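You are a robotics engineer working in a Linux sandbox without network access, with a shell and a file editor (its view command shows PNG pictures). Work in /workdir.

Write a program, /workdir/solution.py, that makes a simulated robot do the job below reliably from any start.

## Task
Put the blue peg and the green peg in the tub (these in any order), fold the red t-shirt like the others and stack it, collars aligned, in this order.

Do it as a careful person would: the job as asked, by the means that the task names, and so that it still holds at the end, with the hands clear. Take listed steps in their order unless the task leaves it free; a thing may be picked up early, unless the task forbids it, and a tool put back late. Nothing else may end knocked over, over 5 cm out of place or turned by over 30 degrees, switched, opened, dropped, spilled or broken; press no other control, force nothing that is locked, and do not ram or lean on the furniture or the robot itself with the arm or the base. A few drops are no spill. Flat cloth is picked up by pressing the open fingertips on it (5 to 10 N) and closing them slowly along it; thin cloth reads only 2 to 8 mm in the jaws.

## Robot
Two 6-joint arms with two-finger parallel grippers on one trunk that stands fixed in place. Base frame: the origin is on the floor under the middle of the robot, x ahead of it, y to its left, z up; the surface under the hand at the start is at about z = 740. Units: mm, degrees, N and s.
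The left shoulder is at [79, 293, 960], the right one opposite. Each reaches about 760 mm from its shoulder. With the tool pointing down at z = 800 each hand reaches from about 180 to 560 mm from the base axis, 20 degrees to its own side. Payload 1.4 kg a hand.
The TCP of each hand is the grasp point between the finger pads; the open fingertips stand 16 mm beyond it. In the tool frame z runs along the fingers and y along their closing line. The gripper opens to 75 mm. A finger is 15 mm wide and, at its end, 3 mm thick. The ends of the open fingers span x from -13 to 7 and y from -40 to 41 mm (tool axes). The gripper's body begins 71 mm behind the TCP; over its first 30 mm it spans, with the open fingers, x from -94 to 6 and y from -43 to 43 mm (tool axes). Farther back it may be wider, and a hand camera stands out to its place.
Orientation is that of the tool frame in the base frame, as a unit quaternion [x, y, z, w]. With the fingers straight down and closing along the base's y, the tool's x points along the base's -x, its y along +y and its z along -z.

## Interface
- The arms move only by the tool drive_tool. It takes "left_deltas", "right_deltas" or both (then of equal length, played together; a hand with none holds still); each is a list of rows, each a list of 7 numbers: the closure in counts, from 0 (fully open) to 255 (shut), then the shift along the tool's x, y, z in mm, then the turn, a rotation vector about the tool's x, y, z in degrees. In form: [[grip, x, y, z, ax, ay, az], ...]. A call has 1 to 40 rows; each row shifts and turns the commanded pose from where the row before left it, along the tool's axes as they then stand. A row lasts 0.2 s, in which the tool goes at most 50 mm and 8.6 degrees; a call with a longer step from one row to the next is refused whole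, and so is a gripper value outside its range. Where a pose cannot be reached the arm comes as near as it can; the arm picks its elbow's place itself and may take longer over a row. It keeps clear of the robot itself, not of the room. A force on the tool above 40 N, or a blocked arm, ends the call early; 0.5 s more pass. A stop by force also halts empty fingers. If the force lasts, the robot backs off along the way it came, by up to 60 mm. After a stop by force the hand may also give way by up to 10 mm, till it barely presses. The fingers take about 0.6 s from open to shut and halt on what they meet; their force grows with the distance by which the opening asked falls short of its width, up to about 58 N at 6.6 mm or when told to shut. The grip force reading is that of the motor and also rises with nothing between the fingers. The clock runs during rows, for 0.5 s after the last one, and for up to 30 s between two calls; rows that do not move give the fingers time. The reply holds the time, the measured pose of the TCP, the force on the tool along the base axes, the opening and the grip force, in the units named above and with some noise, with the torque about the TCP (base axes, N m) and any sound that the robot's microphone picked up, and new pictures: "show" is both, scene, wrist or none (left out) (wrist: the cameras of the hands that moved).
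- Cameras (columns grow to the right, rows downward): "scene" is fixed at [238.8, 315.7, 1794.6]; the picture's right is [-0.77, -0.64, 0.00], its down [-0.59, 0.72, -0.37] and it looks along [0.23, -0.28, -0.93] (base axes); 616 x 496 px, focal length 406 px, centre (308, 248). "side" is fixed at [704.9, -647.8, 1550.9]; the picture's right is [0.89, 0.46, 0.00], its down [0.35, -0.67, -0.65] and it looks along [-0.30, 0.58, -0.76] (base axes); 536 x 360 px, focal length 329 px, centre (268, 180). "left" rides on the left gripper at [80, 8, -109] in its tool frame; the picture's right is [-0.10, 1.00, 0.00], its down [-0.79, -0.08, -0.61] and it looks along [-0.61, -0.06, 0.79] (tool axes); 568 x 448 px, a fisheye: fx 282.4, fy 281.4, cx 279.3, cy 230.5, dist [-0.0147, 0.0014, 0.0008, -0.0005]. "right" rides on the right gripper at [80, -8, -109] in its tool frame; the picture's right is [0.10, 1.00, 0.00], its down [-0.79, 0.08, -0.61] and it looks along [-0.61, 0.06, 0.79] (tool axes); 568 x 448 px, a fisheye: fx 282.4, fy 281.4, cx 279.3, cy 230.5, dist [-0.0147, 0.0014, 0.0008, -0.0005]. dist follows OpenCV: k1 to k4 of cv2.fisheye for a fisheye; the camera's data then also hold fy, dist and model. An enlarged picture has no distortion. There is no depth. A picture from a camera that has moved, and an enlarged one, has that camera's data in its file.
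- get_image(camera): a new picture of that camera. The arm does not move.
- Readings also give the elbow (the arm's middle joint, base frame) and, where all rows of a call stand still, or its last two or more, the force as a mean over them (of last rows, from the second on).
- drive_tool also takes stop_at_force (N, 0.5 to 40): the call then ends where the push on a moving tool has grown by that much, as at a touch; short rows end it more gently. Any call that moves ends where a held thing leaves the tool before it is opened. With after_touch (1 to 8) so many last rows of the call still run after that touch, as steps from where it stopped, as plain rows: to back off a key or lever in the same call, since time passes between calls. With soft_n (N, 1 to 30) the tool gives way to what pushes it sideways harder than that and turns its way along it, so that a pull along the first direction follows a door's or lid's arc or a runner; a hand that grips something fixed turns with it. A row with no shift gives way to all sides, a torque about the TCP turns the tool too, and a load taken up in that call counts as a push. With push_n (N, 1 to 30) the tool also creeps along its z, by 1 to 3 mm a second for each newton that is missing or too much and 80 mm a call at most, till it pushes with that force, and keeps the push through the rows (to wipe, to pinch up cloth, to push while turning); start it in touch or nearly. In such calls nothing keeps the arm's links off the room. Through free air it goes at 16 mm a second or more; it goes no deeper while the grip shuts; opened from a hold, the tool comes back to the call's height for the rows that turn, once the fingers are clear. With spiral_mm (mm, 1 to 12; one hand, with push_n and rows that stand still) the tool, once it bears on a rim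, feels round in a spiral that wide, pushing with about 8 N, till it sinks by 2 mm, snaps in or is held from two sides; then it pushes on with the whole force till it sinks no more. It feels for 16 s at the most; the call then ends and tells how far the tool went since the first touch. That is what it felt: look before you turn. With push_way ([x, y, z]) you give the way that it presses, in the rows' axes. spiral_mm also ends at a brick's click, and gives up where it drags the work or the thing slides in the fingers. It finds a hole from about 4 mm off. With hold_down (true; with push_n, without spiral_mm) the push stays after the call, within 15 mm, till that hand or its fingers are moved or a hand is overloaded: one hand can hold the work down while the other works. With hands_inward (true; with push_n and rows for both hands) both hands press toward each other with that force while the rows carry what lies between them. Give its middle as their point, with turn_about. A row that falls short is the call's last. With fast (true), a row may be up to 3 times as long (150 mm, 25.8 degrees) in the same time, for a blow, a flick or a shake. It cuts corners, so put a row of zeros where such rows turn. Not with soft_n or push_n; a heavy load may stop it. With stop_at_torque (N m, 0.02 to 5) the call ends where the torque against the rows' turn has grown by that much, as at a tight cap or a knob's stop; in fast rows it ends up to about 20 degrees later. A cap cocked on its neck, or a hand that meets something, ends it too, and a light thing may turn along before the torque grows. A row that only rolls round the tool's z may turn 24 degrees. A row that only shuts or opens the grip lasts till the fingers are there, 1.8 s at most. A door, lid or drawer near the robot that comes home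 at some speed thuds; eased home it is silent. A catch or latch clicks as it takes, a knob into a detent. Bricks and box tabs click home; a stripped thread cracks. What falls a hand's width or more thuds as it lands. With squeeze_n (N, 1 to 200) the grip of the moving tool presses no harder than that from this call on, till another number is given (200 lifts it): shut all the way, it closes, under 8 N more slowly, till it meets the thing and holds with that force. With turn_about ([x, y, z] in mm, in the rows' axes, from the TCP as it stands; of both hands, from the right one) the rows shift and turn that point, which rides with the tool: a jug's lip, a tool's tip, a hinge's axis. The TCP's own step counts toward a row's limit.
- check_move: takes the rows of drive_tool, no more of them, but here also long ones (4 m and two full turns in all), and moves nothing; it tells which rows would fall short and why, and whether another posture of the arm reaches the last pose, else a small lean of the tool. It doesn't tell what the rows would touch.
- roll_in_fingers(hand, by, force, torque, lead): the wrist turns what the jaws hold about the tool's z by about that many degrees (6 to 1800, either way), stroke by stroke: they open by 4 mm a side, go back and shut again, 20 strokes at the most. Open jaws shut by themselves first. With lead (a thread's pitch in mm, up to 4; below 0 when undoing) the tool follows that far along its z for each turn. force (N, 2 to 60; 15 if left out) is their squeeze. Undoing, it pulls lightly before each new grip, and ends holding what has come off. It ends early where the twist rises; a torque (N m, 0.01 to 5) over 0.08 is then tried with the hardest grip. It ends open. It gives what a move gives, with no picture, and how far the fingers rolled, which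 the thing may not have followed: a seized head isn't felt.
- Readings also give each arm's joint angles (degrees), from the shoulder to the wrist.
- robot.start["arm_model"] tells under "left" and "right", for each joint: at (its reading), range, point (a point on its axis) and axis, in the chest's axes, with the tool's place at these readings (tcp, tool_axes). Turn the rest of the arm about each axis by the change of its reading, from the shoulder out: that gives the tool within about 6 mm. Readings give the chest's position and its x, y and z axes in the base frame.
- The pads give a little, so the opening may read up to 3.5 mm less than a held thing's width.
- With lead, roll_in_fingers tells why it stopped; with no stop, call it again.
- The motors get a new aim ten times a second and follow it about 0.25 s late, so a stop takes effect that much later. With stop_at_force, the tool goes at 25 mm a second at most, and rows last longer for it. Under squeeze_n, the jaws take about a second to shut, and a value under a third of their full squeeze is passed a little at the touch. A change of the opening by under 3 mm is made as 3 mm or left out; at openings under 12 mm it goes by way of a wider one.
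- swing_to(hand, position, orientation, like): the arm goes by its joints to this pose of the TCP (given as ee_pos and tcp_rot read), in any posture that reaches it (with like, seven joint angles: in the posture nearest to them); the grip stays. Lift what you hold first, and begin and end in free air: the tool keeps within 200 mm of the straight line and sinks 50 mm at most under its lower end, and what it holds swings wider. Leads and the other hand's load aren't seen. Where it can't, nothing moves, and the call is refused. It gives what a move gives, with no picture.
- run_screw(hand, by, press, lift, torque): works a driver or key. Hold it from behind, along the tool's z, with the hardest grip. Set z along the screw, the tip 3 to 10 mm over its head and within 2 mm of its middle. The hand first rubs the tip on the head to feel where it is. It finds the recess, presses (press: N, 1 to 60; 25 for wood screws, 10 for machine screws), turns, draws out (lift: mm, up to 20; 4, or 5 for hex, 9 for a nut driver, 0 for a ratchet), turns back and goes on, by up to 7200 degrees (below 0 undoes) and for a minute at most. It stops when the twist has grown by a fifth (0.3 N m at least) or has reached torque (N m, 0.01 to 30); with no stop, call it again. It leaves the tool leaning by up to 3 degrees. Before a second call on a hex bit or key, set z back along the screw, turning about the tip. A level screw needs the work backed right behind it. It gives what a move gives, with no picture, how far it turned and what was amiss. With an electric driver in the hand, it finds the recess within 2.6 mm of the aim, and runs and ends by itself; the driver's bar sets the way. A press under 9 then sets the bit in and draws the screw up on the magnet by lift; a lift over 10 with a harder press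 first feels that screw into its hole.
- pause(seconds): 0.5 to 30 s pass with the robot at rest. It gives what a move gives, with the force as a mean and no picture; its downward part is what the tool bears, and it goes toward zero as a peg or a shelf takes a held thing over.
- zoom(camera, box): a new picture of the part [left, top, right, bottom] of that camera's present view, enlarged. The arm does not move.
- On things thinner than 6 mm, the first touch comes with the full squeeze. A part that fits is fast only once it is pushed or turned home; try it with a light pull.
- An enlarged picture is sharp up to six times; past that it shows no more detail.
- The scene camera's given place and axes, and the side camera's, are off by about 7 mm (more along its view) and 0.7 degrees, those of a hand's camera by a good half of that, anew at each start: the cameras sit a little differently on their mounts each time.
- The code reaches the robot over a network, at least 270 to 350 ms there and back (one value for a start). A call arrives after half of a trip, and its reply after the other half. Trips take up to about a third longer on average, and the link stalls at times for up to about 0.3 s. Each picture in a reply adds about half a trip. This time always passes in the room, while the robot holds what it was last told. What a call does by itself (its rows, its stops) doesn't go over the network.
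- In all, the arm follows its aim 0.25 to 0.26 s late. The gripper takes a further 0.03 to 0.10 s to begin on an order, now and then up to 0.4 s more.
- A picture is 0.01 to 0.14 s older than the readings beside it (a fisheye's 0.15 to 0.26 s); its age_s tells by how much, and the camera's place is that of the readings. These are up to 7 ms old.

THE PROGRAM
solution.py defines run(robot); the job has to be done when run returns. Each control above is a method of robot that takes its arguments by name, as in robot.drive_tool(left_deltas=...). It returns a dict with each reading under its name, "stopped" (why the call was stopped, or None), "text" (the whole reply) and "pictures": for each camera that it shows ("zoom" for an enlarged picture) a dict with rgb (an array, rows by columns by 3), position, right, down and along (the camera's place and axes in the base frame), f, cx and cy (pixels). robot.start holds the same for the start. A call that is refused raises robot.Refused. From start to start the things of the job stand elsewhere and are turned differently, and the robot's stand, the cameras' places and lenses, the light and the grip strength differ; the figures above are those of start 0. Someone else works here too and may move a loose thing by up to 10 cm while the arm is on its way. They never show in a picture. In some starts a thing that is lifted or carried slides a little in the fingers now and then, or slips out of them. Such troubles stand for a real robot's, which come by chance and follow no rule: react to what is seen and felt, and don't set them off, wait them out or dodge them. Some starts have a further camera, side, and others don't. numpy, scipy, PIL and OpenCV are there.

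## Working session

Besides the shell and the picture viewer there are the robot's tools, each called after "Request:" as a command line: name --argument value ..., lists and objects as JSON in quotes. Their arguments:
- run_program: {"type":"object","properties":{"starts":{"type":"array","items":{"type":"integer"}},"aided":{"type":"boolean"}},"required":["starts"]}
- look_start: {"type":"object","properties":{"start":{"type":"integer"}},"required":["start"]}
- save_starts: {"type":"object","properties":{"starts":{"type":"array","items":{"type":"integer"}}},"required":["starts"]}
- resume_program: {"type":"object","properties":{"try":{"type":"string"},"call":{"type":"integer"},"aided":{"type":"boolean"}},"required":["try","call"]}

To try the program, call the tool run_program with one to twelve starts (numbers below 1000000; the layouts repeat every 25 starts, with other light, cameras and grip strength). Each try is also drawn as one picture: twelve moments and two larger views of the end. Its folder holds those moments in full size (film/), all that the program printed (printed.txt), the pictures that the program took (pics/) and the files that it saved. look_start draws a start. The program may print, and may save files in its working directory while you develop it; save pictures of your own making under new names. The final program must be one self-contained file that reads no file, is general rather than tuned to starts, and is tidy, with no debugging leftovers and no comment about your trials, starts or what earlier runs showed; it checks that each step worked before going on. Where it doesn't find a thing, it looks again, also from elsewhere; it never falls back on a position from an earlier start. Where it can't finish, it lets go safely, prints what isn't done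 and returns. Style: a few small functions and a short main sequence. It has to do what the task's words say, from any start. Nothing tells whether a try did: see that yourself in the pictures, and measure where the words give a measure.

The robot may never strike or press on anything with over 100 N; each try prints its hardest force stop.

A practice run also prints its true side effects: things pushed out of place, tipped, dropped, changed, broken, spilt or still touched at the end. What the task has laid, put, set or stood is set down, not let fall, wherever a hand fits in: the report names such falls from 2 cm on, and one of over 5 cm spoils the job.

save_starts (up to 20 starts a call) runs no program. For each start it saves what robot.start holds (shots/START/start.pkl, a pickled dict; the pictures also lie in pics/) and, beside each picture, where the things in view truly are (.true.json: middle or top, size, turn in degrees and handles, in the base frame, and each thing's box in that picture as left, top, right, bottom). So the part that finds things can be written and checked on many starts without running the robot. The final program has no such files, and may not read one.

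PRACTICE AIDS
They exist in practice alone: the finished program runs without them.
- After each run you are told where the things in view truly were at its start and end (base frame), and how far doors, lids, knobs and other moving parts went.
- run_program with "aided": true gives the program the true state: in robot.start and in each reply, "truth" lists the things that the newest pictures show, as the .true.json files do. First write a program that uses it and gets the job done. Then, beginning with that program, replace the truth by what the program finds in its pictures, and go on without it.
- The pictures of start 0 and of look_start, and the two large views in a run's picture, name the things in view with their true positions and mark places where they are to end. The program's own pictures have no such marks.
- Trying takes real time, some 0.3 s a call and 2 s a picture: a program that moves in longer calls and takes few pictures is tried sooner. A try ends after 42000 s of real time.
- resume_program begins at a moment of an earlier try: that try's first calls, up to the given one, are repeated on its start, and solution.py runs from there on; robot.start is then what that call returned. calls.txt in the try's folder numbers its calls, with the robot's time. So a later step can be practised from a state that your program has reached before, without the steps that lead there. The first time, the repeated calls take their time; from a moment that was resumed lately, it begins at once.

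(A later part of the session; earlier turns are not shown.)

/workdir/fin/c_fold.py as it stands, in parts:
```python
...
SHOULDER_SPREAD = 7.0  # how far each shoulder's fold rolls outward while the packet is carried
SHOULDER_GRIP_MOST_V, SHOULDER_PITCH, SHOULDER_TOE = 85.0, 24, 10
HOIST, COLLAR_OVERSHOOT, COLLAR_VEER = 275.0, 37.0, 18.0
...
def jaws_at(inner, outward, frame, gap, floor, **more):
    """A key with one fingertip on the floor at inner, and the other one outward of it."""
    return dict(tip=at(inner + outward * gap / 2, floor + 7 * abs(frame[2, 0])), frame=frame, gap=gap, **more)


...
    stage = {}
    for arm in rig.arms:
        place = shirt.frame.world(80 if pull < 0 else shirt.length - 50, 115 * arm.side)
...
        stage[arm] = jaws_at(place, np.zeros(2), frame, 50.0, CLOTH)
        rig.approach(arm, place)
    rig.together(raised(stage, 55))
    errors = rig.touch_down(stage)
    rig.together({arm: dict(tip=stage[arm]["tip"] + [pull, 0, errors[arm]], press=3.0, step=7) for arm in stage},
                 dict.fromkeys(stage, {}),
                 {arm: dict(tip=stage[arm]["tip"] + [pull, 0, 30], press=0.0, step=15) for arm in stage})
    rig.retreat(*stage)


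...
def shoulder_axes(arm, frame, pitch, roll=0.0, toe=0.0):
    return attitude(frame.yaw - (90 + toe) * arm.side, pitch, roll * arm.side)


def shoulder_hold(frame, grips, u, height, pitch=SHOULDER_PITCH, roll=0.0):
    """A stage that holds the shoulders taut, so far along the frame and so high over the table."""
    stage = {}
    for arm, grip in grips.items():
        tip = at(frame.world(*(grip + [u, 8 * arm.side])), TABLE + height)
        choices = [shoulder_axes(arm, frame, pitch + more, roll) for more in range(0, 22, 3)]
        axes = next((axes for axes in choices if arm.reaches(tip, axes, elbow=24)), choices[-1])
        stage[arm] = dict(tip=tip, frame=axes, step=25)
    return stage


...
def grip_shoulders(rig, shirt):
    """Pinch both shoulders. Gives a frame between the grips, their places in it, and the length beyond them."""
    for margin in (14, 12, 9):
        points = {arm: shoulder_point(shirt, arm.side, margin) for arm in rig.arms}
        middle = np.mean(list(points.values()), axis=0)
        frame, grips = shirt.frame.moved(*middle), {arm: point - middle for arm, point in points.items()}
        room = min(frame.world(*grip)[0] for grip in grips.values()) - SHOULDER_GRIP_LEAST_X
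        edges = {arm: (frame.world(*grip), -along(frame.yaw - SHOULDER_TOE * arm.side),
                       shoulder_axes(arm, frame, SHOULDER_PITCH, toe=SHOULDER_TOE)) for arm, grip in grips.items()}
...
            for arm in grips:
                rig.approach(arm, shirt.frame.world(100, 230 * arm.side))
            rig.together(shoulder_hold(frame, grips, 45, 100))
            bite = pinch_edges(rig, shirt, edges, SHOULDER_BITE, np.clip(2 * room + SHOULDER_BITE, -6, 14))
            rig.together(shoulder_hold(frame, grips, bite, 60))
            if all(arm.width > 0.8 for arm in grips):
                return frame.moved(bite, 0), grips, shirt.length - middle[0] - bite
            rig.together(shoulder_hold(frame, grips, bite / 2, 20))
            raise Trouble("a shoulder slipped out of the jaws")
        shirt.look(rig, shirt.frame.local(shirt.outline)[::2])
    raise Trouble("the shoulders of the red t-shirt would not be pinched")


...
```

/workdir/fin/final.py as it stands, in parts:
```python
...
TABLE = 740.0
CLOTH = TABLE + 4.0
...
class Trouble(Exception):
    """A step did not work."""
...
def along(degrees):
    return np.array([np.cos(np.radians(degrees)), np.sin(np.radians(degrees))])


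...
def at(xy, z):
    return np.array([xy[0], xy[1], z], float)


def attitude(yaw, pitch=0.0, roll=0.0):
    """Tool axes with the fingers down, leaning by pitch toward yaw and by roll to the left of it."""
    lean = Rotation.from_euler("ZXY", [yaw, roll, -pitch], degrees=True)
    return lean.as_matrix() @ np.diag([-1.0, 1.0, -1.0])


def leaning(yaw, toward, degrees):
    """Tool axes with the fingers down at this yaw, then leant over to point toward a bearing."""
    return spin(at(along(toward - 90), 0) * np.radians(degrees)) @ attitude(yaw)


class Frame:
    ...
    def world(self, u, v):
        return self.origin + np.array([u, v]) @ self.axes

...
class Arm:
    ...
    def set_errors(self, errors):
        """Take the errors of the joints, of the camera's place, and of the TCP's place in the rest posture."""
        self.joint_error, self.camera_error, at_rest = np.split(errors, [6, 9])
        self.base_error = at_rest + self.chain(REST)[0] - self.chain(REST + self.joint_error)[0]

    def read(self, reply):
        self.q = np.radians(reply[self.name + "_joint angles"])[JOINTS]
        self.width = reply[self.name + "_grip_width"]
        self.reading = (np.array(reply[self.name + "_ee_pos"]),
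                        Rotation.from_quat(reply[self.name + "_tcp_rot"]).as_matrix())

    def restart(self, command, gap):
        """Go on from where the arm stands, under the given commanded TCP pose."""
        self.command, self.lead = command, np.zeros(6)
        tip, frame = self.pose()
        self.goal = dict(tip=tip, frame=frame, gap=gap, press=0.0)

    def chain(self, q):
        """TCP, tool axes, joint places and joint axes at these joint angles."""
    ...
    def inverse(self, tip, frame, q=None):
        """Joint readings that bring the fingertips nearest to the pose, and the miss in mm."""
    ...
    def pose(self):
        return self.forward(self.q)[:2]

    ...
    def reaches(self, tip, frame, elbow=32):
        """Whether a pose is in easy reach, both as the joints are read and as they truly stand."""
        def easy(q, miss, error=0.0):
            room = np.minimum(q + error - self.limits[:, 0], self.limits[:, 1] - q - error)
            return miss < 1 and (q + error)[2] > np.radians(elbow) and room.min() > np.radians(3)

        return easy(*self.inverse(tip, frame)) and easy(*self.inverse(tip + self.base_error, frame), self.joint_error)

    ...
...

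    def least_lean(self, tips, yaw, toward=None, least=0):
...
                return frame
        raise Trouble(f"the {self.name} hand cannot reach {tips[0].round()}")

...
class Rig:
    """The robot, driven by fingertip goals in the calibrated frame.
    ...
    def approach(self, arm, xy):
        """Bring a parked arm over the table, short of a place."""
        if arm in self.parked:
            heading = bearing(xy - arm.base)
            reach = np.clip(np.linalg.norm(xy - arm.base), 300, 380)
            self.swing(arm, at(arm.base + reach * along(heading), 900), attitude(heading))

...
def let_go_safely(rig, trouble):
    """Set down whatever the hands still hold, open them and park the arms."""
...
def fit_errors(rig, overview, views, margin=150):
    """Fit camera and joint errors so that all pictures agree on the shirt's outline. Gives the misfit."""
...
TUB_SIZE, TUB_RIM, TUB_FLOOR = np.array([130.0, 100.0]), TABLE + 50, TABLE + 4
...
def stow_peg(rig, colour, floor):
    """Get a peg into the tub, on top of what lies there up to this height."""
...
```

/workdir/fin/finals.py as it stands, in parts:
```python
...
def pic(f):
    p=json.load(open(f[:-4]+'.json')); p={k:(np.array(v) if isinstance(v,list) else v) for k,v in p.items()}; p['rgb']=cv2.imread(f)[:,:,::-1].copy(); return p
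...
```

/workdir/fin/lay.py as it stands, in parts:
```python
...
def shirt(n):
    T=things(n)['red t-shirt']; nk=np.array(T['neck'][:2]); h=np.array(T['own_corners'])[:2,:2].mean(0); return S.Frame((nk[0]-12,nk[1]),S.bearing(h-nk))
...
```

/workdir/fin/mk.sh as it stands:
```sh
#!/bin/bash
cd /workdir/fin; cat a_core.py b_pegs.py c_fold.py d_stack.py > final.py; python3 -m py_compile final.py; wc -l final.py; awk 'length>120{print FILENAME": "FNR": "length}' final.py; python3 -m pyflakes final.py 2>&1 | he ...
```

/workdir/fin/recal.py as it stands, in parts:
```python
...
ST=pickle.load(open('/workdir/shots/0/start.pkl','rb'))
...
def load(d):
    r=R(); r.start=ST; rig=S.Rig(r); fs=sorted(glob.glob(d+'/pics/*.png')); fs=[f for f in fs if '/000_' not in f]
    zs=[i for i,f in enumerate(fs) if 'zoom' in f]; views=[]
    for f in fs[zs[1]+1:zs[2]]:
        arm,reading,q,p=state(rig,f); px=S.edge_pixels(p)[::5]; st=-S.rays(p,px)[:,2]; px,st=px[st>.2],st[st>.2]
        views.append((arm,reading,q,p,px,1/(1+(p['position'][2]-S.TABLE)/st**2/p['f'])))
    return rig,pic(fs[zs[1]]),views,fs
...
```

```bash
cd /workdir/fin && python3 - <<'EOF'
def sub(path,old,new,count=1):
    s=open(path).read(); assert old in s,(path,old); open(path,'w').write(s.replace(old,new,count))
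C='c_fold.py'
sub(C,'''        axes = next((axes for axes in choices if arm.reaches(tip, axes, elbow=24)), choices[-1])
''','''        axes = min(choices, key=lambda axes: (not arm.reaches(tip, axes, elbow=24), round(arm.inverse(tip, axes)[1])))
''')
sub(C,'''def slide(rig, shirt, pull):
    """Draw the flat shirt so far along x under the fingertips."""
    stage = {}
    for arm in rig.arms:
        place = shirt.frame.world(80 if pull < 0 else shirt.length - 50, 115 * arm.side)
        end = place + [pull, 0]
        frame = arm.least_lean([at(place, TABLE + 60), at(end, TABLE), at(end, TABLE + 30)], 0)
        stage[arm] = jaws_at(place, np.zeros(2), frame, 50.0, CLOTH)
        rig.approach(arm, place)
''','''def slide_key(arm, shirt, pull):
    """The open fingertips on the flat shirt, as near its leading end as the hand reaches."""
    for inset in (0, 25, 50):
        place = shirt.frame.world(80 + inset if pull < 0 else shirt.length - 50 - inset, 115 * arm.side)
        way = [at(place, TABLE + 60), at(place + [pull, 0], TABLE + 4), at(place + [pull, 0], TABLE + 30)]
        with suppress(Trouble):
            return jaws_at(place, np.zeros(2), arm.least_lean(way, 0), 50.0, CLOTH)
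    raise Trouble(f"the {arm.name} hand cannot reach the red t-shirt")


def slide(rig, shirt, pull):
    """Draw the flat shirt so far along x under the fingertips."""
    stage = {arm: slide_key(arm, shirt, pull) for arm in rig.arms}
    for arm, key in stage.items():
        rig.approach(arm, key["tip"][:2])
''')
sub(C,'for margin in (14, 12, 9):','for margin, toe in ((14, 10), (12, 5), (9, 0)):')
sub(C,'''-along(frame.yaw - SHOULDER_TOE * arm.side),
                       shoulder_axes(arm, frame, SHOULDER_PITCH, toe=SHOULDER_TOE))''','''-along(frame.yaw - toe * arm.side),
                       shoulder_axes(arm, frame, SHOULDER_PITCH, toe=toe))''')
sub(C,'SHOULDER_GRIP_MOST_V, SHOULDER_PITCH, SHOULDER_TOE = 85.0, 24, 10','SHOULDER_GRIP_MOST_V, SHOULDER_PITCH = 85.0, 24')
EOF
./mk.sh; python3 undefined.py
cat > mk327.py <<'EOF'
from recal import *
import base64
rig,ov,views,fs=load('/workdir/runs/044_start327'); print(S.fit_errors(rig,ov,views))
sc=pic('/workdir/runs/044_start327/pics/000_scene.png'); sc['rgb']=sc['rgb'].shape
E=[np.r_[a.joint_error,a.camera_error,a.base_error-a.chain(S.REST)[0]+a.chain(S.REST+a.joint_error)[0]].tolist() for a in rig.arms]
def plain(o):
    if isinstance(o,dict): return {k:plain(v) for k,v in o.items()}
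    if isinstance(o,(list,tuple,np.ndarray)): return [plain(v) for v in o]
    return o.item() if hasattr(o,'item') else o
open('tail327.py','w').write('''

STATE=%r
_play=Rig.play
def _logged(self,rows,options):
    try: return _play(self,rows,options)
    finally:
        import sys
        f=sys._getframe(1)
        while f.f_code.co_name in ('together','peek','move'): f=f.f_back
        for a in rows:
            print(f.f_code.co_name,a.name[0],a.goal['tip'].round(),(a.pose()[0]-a.goal['tip']).round(),a.width,np.round(self.last[a.name+'_wrist_force']),[l for l in self.last['text'].split('\\n') if 'out of reach' in l] or '',file=open('log.txt','a'))
Rig.play=_logged
_take=Rig.take
def _kept(self,reply): self.last=reply; return _take(self,reply)
Rig.take=_kept
def run(robot):
    sc={k:(np.array(v) if isinstance(v,list) else v) for k,v in STATE['scene'].items()}; sc['rgb']=np.zeros(sc['rgb'],np.uint8)
    robot.start={**robot.start,'arm_model':STATE['model'],'chest position':[0,0,960],'pictures':{'scene':sc}}
    rig=Rig(robot); rig.scene_error=np.array(STATE['scene_error'])
    for a,e in zip(rig.arms,STATE['E']): a.set_errors(np.array(e)); a.restart(a.reading,50.0)
    rig.parked={rig.right}
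    let_go_safely(rig,'resumed')
    stow_peg(rig,'green',TUB_FLOOR+12); print('done')
''' % plain(dict(scene=sc,model=ST['arm_model'],scene_error=rig.scene_error,E=E)))
EOF
python3 mk327.py && cat final.py tail327.py > ../solution.py; python3 - <<'EOF'
import lay,numpy as np
from lay import S
g=lay.rig()
for a in g.arms:
    for h,r,z,p in S.SEARCH_POSES:
        t,f=S.at(a.base+r*S.along(h*a.side),z),S.attitude(h*a.side,p); print(a.name,h,np.degrees(a.inverse(t,f)[0]).round(),a.reaches(t,f),a.clear_of_base(t,f))
    for y in (0,100,200,300,400,500,600):
        f=S.leaning(0,180,30); print(y,[(np.degrees(a.inverse(np.array([x,y*a.side,z]),f)[0])[3].round(),a.reaches(np.array([x,y*a.side,z]),f),a.clear_of_base(np.array([x,y*a.side,z]),f)) for x,z in ((265,810.),(180,755.),(315,815.))])
    break
EOF
(LAG=1 nohup python3 fullerr.py "[114,119,121,124]+list(range(125,165))" > dry.txt 2>&1 &)
```

```text
1431 final.py
python3.13: No module named pyflakes
unused {'run'}
unused methods []
0.38546273807733766
left 30 [-30.   7.  97.  61.  90.  -0.] True True
left -10 [10.  7. 97. 61. 90. -0.] True True
left -50 [50.  7. 97. 61. 90. -0.] True True
left 0 [ -0.  23. 107.  75.  90.  -0.] True True
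0 [(np.float64(79.0), np.True_, np.True_), (np.float64(55.0), np.True_, np.True_), (np.float64(88.0), np.False_, np.True_)]
100 [(np.float64(71.0), np.True_, np.True_), (np.float64(48.0), np.True_, np.True_), (np.float64(81.0), np.True_, np.True_)]
200 [(np.float64(67.0), np.True_, np.True_), (np.float64(45.0), np.True_, np.True_), (np.float64(76.0), np.True_, np.True_)]
300 [(np.float64(66.0), np.True_, np.True_), (np.float64(44.0), np.True_, np.True_), (np.float64(75.0), np.True_, np.True_)]
400 [(np.float64(67.0), np.True_, np.True_), (np.float64(45.0), np.True_, np.True_), (np.float64(76.0), np.True_, np.True_)]
500 [(np.float64(71.0), np.True_, np.True_), (np.float64(48.0), np.True_, np.True_), (np.float64(81.0), np.True_, np.True_)]
600 [(np.float64(79.0), np.True_, np.True_), (np.float64(55.0), np.True_, np.True_), (np.float64(88.0), np.False_, np.True_)]
```

Request:
resume_program --try "044_start327" --call 76

```text
start 327: the program ran to its end; ended at 296 s after 48 calls; force stops 0; side effects: none; picture: runs/049_start327/film.png
truly, at the start (base frame, mm): blue peg middle [598.0, 302.0, 747.0], turned 85.0 degrees; peg tub top [533.0, -441.0, 744.0], turned -75.0 degrees; green peg middle [237.0, 354.0, 747.0], turned -130.0 degrees; red t-shirt middle [393.0, -10.0, 742.0], its own corners (two of the hem, then the upper outer ends) [[602.0, 184.0, 742.0], [643.0, -146.0, 742.0], [310.0, -274.0, 743.0], [248.0, 226.0, 743.0]], the middle of its top edge [192.0, -35.0, 742.0], 100% lying open; black key stem middle [320.0, 795.0, 764.0], turned -90.0 degrees; brass contact rail middle [385.0, 777.0, 755.0], turned -90.0 degrees; folded yellow t-shirt middle [298.0, -392.0, 771.0], turned -87.0 degrees; black key stem middle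 [320.0, 830.0, 764.0], turned -90.0 degrees; folded blue t-shirt middle [310.0, -398.0, 750.0], turned -89.0 degrees; black key stem middle [320.0, 865.0, 764.0], turned -90.0 degrees; black key stem middle [320.0, 900.0, 764.0], turned -90.0 degrees; tub middle [533.0, -441.0, 765.0], turned -75.0 degrees
truly, at the end (base frame, mm): blue peg middle [535.0, -425.0, 751.0], turned -86.0 degrees; peg tub top [533.0, -441.0, 744.0], turned -75.0 degrees; green peg middle [535.0, -434.0, 766.0], turned 94.0 degrees; red t-shirt middle [392.0, -10.0, 742.0], its own corners (two of the hem, then the upper outer ends) [[600.0, 184.0, 742.0], [643.0, -146.0, 742.0], [310.0, -274.0, 742.0], [248.0, 226.0, 743.0]], the middle of its top edge [192.0, -35.0, 742.0], 100% lying open; white test lead middle [262.0, -664.0, 743.0]; red test lead middle [262.0, -766.0, 743.0]; folded yellow t-shirt middle [298.0, -392.0, 771.0], turned -87.0 degrees; folded blue t-shirt middle [310.0, -398.0, 750.0], turned -89.0 degrees; white test plug middle [380.0, -640.0, 746.0], turned -90.0 degrees; black key stem middle [320.0, 795.0, 764.0], turned -90.0 degrees; white test plug middle [380.0, -688.0, 746.0], turned -90.0 degrees; black key stem middle [320.0, 830.0, 764.0], turned -90.0 degrees; red test plug middle [380.0, -742.0, 746.0], turned -90.0 degrees; brass contact rail middle [385.0, 777.0, 755.0], turned -90.0 degrees; black key stem middle [320.0, 865.0, 764.0], turned -90.0 degrees; red test plug middle [380.0, -790.0, 746.0], turned -90.0 degrees
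trouble: resumed
done
```

```bash
cp /workdir/fin/v5/final.py /workdir/solution.py; cat /workdir/runs/049_start327/log.txt; cat /workdir/fin/dry.txt
```

```text
let_go_safely l [189. 314. 834.] [ 1. -0.  0.] 50.5 [ 3. -0.  0.] 
let_go_safely l [189. 314. 885.] [ 7.  2. -2.] 50.5 [-1. -1. -3.] 
views l [343. 462. 957.] [2. 1. 0.] 50.5 [ 1. -0. -0.] 
views l [383. 241. 957.] [-0. -0.  0.] 50.5 [ 2. -1.  1.] 
views l [270.  46. 959.] [-1.  0. -0.] 50.5 [ 0. -0. -0.] 
views l [273. 300. 880.] [-2.  0.  1.] 50.5 [-1. -0. -1.] 
rake_out l [265. 299. 810.] [-5. -0.  1.] 74.5 [-1.  0.  2.] 
touch_down l [180. 310. 755.] [-4. -1.  4.] 9.5 [ 0. -1. 10.] 
rake_out l [280. 310. 815.] [ 2.  2. -1.] 9.5 [-1.  0. -2.] 
retreat l [260. 309. 885.] [3. 2. 0.] 9.5 [ 3. -0. -1.] 
take_peg l [265. 303. 825.] [ 0. -1. -0.] 50.5 [ 4. -0. -1.] 
touch_down l [267. 303. 742.] [-3.  1. -1.] 50.2 [-0.  1.  9.] 
take_peg l [268. 302. 741.] [-1. -1. -1.] 18.6 [-2.  1.  3.] 
take_peg l [267. 303. 820.] [ 4. -0. -0.] 18.6 [-0. -1. -3.] 
set_down l [400.   0. 764.] [-1. -0.  1.] 18.6 [1. 0. 2.] 
set_down l [401.   0. 749.] [ 1. -1.  0.] 34.6 [ 1. -1.  2.] 
set_down l [400.   0. 820.] [ 1. -0. -3.] 34.6 [ 0.  1. -2.] 
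retreat l [385.  13. 885.] [ 3. -3.  5.] 34.6 [ 0.  0. -1.] 
take_peg r [403.  -0. 825.] [-2.  0.  2.] 50.5 [-8. -6. -0.] 
touch_down r [404.  -2. 742.] [-0.  3.  1.] 50.5 [-1. -0. 10.] 
rise_off_cloth r [404.  -3. 751.] [-3.  0. -3.] 50.5 [ 4.  4. -2.] 
rise_off_cloth r [404.  -3. 754.] [-5. -2. -4.] 50.5 [ 0.  1. -2.] 
take_peg r [404.  -3. 754.] [ 1.  2. -2.] 18.2 [2. 1. 0.] 
take_peg r [404.  -2. 820.] [ 1. -1. -3.] 18.2 [ 0.  1. -3.] 
put_in_tub r [ 533. -440.  840.] [-3. -1.  2.] 18.2 [-9.  4. -1.] 
set_down r [ 533. -440.  775.] [-0.  1.  0.] 18.2 [1. 1. 3.] 
set_down r [ 533. -441.  761.] [ 1.  2. -1.] 34.2 [-3.  2.  2.] 
set_down r [ 533. -440.  820.] [ 1.  2. -1.] 34.2 [ 1.  1. -2.] 
put_in_tub r [ 514. -434.  885.] [1. 1. 6.] 34.2 [ 4. -0. -1.] 
114 111 {'BODY l:pinch_edges': (-3, 6)} []
119 111 {} []
121 107 {'BODY l:pinch_edges': (4, 6)} []
124 112 {'lean grip_axes': 4, 'lean slide_key': 8, 'BODY l:pinch_edges': (3, 6), 'BODY r:pinch_edges': (-1, 6), 'lean pat_flat': 2} []
125 112 {'lean slide_key': 4, 'BODY r:pinch_edges': (5, 6)} []
126 112 {'lean grip_axes': 10} []
127 111 {'lean grip_axes': 8, 'l:set_down': [2, 0, 0]} []
128 111 {'lean slide_key': 4} []
129 108 {'BODY l:pinch_edges': (-2, 6), 'BODY r:pinch_edges': (4, 6), 'lean pat_flat': 4} []
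130 111 {'BODY l:pinch_edges': (2, 6)} []
131 111 {'lean slide_key': 4} []
132 111 {} []
133 109 {} []
134 111 {'lean slide_key': 4} []
135 111 {} []
136 112 {'lean slide_key': 6, 'BODY l:pinch_edges': (0, 6)} []
```

```bash
cd /workdir/fin; cat dry.txt | tail -60; ls; wc -l final.py; ps aux | grep python | head
```

```text
114 111 {'BODY l:pinch_edges': (-3, 6)} []
119 111 {} []
121 107 {'BODY l:pinch_edges': (4, 6)} []
124 112 {'lean grip_axes': 4, 'lean slide_key': 8, 'BODY l:pinch_edges': (3, 6), 'BODY r:pinch_edges': (-1, 6), 'lean pat_flat': 2} []
125 112 {'lean slide_key': 4, 'BODY r:pinch_edges': (5, 6)} []
126 112 {'lean grip_axes': 10} []
127 111 {'lean grip_axes': 8, 'l:set_down': [2, 0, 0]} []
128 111 {'lean slide_key': 4} []
129 108 {'BODY l:pinch_edges': (-2, 6), 'BODY r:pinch_edges': (4, 6), 'lean pat_flat': 4} []
130 111 {'BODY l:pinch_edges': (2, 6)} []
131 111 {'lean slide_key': 4} []
132 111 {} []
133 109 {} []
134 111 {'lean slide_key': 4} []
135 111 {} []
136 112 {'lean slide_key': 6, 'BODY l:pinch_edges': (0, 6)} []
__pycache__
a_core.py
al.py
b_pegs.py
b_probe.py
b_stack.py
body.pkl
bodymap.py
c_fold.py
chk.py
cmp.py
cmp2.py
d_stack.py
dry.txt
exp.py
exp_tail.py
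feas.py
final.py
finals.py
flat.py
flips.py
full.py
full_exp.py
fullerr.py
halves.py
harness.py
hoists.py
lay.py
map2.py
map3.py
map4.py
measure.py
mk.sh
mk327.py
mkres.py
old_final.py
packets.py
pats.py
plans.py
pr.pkl
pr.py
pr2.py
pr3.py
pr4.pkl
pr4.py
pr5.py
probe_tail.py
rc2.py
rc3.py
rc4.pkl
rc4.py
rc5.py
rc6.py
recal.py
seq.py
stages.py
stk.py
tab.py
tail327.py
tops.py
tru.pkl
tru.py
tru2.py
tru3.py
tru4.py
undefined.py
v1
v2
v3
v4
v5
why.py
why2.py
wsheet.py
1431 final.py
agent    24098  0.0  0.0   4320  2664 ?        S    19:26   0:00 grep python
```

```bash
cd /workdir/fin; ./mk.sh; python3 undefined.py; mkdir -p v6; cp a_core.py b_pegs.py c_fold.py d_stack.py final.py v6/; cp final.py ../solution.py; python3 -c "import ast;ast.parse(open('/workdir/solution.py').read())"; diff v5/final.py v6/final.py | head -400
```

```text
1431 final.py
python3.13: No module named pyflakes
unused {'run'}
unused methods []
5c5
< from contextlib import suppress
---
> from contextlib import contextmanager, suppress
156a157,159
> HAND_CAMERA, CAMERA_ROOM = np.array([80.0, 0.0, -109.0]), 44.0
> PLATE_CORNER, COLUMN_RADIUS = np.array([157.0, 428.0, 844.0]), 60.0  # of the robot's own base, and under a shoulder
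> SEARCH_POSES = ((30, 330, 960, 15), (-10, 330, 960, 15), (-50, 330, 960, 15), (0, 200, 880, -25))
243a247,255
>     def camera_at(self, tip, frame):
>         tcp, axes = self.reading_at(tip, frame)
>         return tcp + axes @ HAND_CAMERA
> 
>     def clear_of_base(self, tip, frame):
>         camera = self.camera_at(tip, frame)
>         from_plate = np.linalg.norm(np.maximum(np.abs(camera) - PLATE_CORNER, 0))
>         return min(from_plate, np.linalg.norm(camera[:2] - self.base) - COLUMN_RADIUS) > CAMERA_ROOM
> 
245,248c257,260
<         """Tool axes with this yaw, leaning as little as brings all these places into easy reach."""
<         for degrees in range(least, 56, 2):
<             frame = leaning(yaw, yaw if toward is None else toward, degrees)
<             if all(self.reaches(tip, frame) for tip in tips):
---
>         """Tool axes with this yaw, leaning as little as brings these places into easy reach, clear of the base."""
>         outward = [leaning(yaw, yaw if toward is None else toward, degrees) for degrees in range(least, 56, 2)]
>         for frame in outward + [leaning(yaw, 180, degrees) for degrees in range(2, 32, 2)]:
>             if all(self.clear_of_base(tip, frame) and self.reaches(tip, frame) for tip in tips):
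264c276
<         for degrees, allowed in [(degrees, 2) for degrees in range(0, 14, 2)] + [(0, 16)]:
---
>         for degrees, allowed in [(degrees, 2) for degrees in range(0, 22, 2)] + [(0, 16)]:
311a324,326
>     def nearer_arm(self, *places):
>         return min(self.arms, key=lambda arm: max(np.linalg.norm(place - arm.base) for place in places))
> 
412,413c427,429
<             for heading in np.array([30, -10, -50]) * arm.side:
<                 self.swing(arm, at(arm.base + 330 * along(heading), 960), attitude(heading, 15))
---
>             for heading, reach, height, pitch in SEARCH_POSES:
>                 heading *= arm.side
>                 self.swing(arm, at(arm.base + reach * along(heading), height), attitude(heading, pitch))
436c452
<             rig.move(arm, dict(gap=34.0, press=0.0, rows=3), dict(rows=2), squeeze_n=200)
---
>             rig.move(arm, dict(gap=max(34.0, arm.goal["gap"]), press=0.0, rows=3), dict(rows=2), squeeze_n=200)
445a462,470
> @contextmanager
> def attempt(rig):
>     """A step that may go wrong: the hands then let go, and the caller looks at the work anew."""
>     try:
>         yield
>     except Trouble as trouble:
>         let_go_safely(rig, trouble)
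> 
> 
629a655
> PEG_LEAST_X, RAKE_LEAST_X = 222.0, 180.0  # clear of the robot's own base
745a772,783
> def rake_out(rig, colour, peg):
>     """Draw a peg away from the robot's base under the fingertips."""
>     arm = rig.nearer_arm(peg.origin)
>     rig.approach(arm, peg.origin + [150, 0])
>     picture = rig.peek(arm, dict(tip=at((265, peg.origin[1]), 810), frame=leaning(0, 180, 30), gap=OPEN))
>     peg = (find_peg(picture, colour, peg.origin, 130, 3.2) or peg).headed_near(0)
>     place = at(np.maximum(peg.world(15, 0), [RAKE_LEAST_X, -np.inf]), TABLE + PEG_HEIGHT)
>     rig.touch_down({arm: dict(tip=place, gap=10.0)})
>     rig.move(arm, dict(tip=place + [100, 0, 0], step=6), dict(tip=place + [100, 0, 60], press=0.0, step=15))
>     rig.retreat(arm)
> 
> 
805,806c843,844
<     for _ in range(7):
<         try:
---
>     for _ in range(9):
>         with attempt(rig):
812c850,852
<             if peg.origin[1] * far.side > 0 and np.linalg.norm(peg.origin - near.base) > 520:
---
>             if peg.origin[0] < PEG_LEAST_X:
>                 rake_out(rig, colour, peg)
>             elif peg.origin[1] * far.side > 0 and np.linalg.norm(peg.origin - near.base) > 520:
816,817d855
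<         except Trouble as trouble:
<             let_go_safely(rig, trouble)
828c866
< SHOULDER_GRIP_MOST_V, SHOULDER_PITCH, SHOULDER_TOE = 85.0, 24, 10
---
> SHOULDER_GRIP_MOST_V, SHOULDER_PITCH = 85.0, 24
863,866d900
< def nearer_arm(rig, *places):
<     return min(rig.arms, key=lambda arm: max(np.linalg.norm(place - arm.base) for place in places))
< 
< 
871a906,928
> def slide_key(arm, shirt, pull):
>     """The open fingertips on the flat shirt, as near its leading end as the hand reaches."""
>     for inset in (0, 25, 50):
>         place = shirt.frame.world(80 + inset if pull < 0 else shirt.length - 50 - inset, 115 * arm.side)
>         way = [at(place, TABLE + 60), at(place + [pull, 0], TABLE + 4), at(place + [pull, 0], TABLE + 30)]
>         with suppress(Trouble):
>             return jaws_at(place, np.zeros(2), arm.least_lean(way, 0), 50.0, CLOTH)
>     raise Trouble(f"the {arm.name} hand cannot reach the red t-shirt")
> 
> 
> def slide(rig, shirt, pull):
>     """Draw the flat shirt so far along x under the fingertips."""
>     stage = {arm: slide_key(arm, shirt, pull) for arm in rig.arms}
>     for arm, key in stage.items():
>         rig.approach(arm, key["tip"][:2])
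>     rig.together(raised(stage, 55))
>     errors = rig.touch_down(stage)
>     rig.together({arm: dict(tip=stage[arm]["tip"] + [pull, 0, errors[arm]], press=3.0, step=7) for arm in stage},
>                  dict.fromkeys(stage, {}),
>                  {arm: dict(tip=stage[arm]["tip"] + [pull, 0, 30], press=0.0, step=15) for arm in stage})
>     rig.retreat(*stage)
> 
> 
873c930
<     """Draw the flat shirt along under the fingertips till both its ends can be worked on."""
---
>     """Bring the flat shirt to where both its ends can be worked on."""
880,892c937,938
<         pull += 6 if pull > 0 else -12
<         stage = {}
<         for arm in rig.arms:
<             place = shirt.frame.world(80 if pull < 0 else shirt.length - 50, 115 * arm.side)
<             frame = arm.least_lean([at(place, TABLE + 60), at(place + [pull, 0], TABLE + 30)], 0)
<             stage[arm] = jaws_at(place, np.zeros(2), frame, 50.0, CLOTH)
<             rig.approach(arm, place)
<         rig.together(raised(stage, 55))
<         errors = rig.touch_down(stage)
<         rig.together({arm: dict(tip=stage[arm]["tip"] + [pull, 0, errors[arm]], press=3.0, step=7) for arm in stage},
<                      dict.fromkeys(stage, {}),
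<                      {arm: dict(tip=stage[arm]["tip"] + [pull, 0, 30], press=0.0, step=15) for arm in stage})
<         rig.retreat(*stage)
---
>         with attempt(rig):
>             slide(rig, shirt, pull + (6 if pull > 0 else -12))
955c1001
<     arm = nearer_arm(rig, edge, (end + stroke)[:2])
---
>     arm = rig.nearer_arm(edge, (end + stroke)[:2])
985c1031
<         try:
---
>         with attempt(rig):
992,993d1037
<         except Trouble as trouble:
<             let_go_safely(rig, trouble)
1008c1052
<         axes = next((axes for axes in choices if arm.reaches(tip, axes, elbow=24)), choices[-1])
---
>         axes = min(choices, key=lambda axes: (not arm.reaches(tip, axes, elbow=24), round(arm.inverse(tip, axes)[1])))
1023c1067
<     for margin in (14, 12, 9):
---
>     for margin, toe in ((14, 10), (12, 5), (9, 0)):
1028,1030c1072,1074
<         edges = {arm: (frame.world(*grip), -along(frame.yaw - SHOULDER_TOE * arm.side),
<                        shoulder_axes(arm, frame, SHOULDER_PITCH, toe=SHOULDER_TOE)) for arm, grip in grips.items()}
<         try:
---
>         edges = {arm: (frame.world(*grip), -along(frame.yaw - toe * arm.side),
>                        shoulder_axes(arm, frame, SHOULDER_PITCH, toe=toe)) for arm, grip in grips.items()}
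>         with attempt(rig):
1040,1042c1084
<         except Trouble as trouble:
<             let_go_safely(rig, trouble)
<             shirt.look(rig, shirt.frame.local(shirt.outline)[::2])
---
>         shirt.look(rig, shirt.frame.local(shirt.outline)[::2])
1099c1141
<     arm = nearer_arm(rig, start[:2], end[:2])
---
>     arm = rig.nearer_arm(start[:2], end[:2])
1119c1161,1162
<             brush_collar(rig, packet, height)
---
>             with attempt(rig):
>                 brush_collar(rig, packet, height)
1128d1170
< HAND_CAMERA = np.array([80.0, 0.0, -109.0])
1147c1189
<     arm, tip = nearer_arm(rig, place), at(place, 990)
---
>     arm, tip = rig.nearer_arm(place), at(place, 990)
1186,1187c1228
<         tcp, axes = arm.reading_at(key["tip"], key["frame"])
<         x, _, z = tcp + axes @ HAND_CAMERA
---
>         x, _, z = arm.camera_at(key["tip"], key["frame"])
1328c1369
<     crease = pile.frame.moved(6 - max(packet.length, pile.size[0] + 4) / 2, 4 * np.sign(pile.frame.origin[1]))
---
>     crease = pile.frame.moved(6 - max(packet.length, pile.size[0] + 4) / 2, np.sign(pile.frame.origin[1]))
1339c1380
<     arm = nearer_arm(rig, pile.origin)
---
>     arm = rig.nearer_arm(pile.origin)
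1342,1343c1383,1384
<         place = np.maximum(pile.world(u, v), [PAT_LEAST_X, -np.inf])
<         stage = {arm: dict(tip=at(place, PILE_TOP + 12), frame=attitude(pile.yaw), gap=56.0, press=0.0)}
---
>         tip = at(np.maximum(pile.world(u, v), [PAT_LEAST_X, -np.inf]), PILE_TOP + 12)
>         stage = {arm: dict(tip=tip, frame=arm.least_lean([tip, tip + 50 * UP], pile.yaw), gap=56.0, press=0.0)}
1363c1404
<         try:
---
>         with attempt(rig):
1365,1366d1405
<         except Trouble as trouble:
<             let_go_safely(rig, trouble)
1369c1408,1409
<             pat_flat(rig, pile.frame)
---
>             with attempt(rig):
>                 pat_flat(rig, pile.frame)
```

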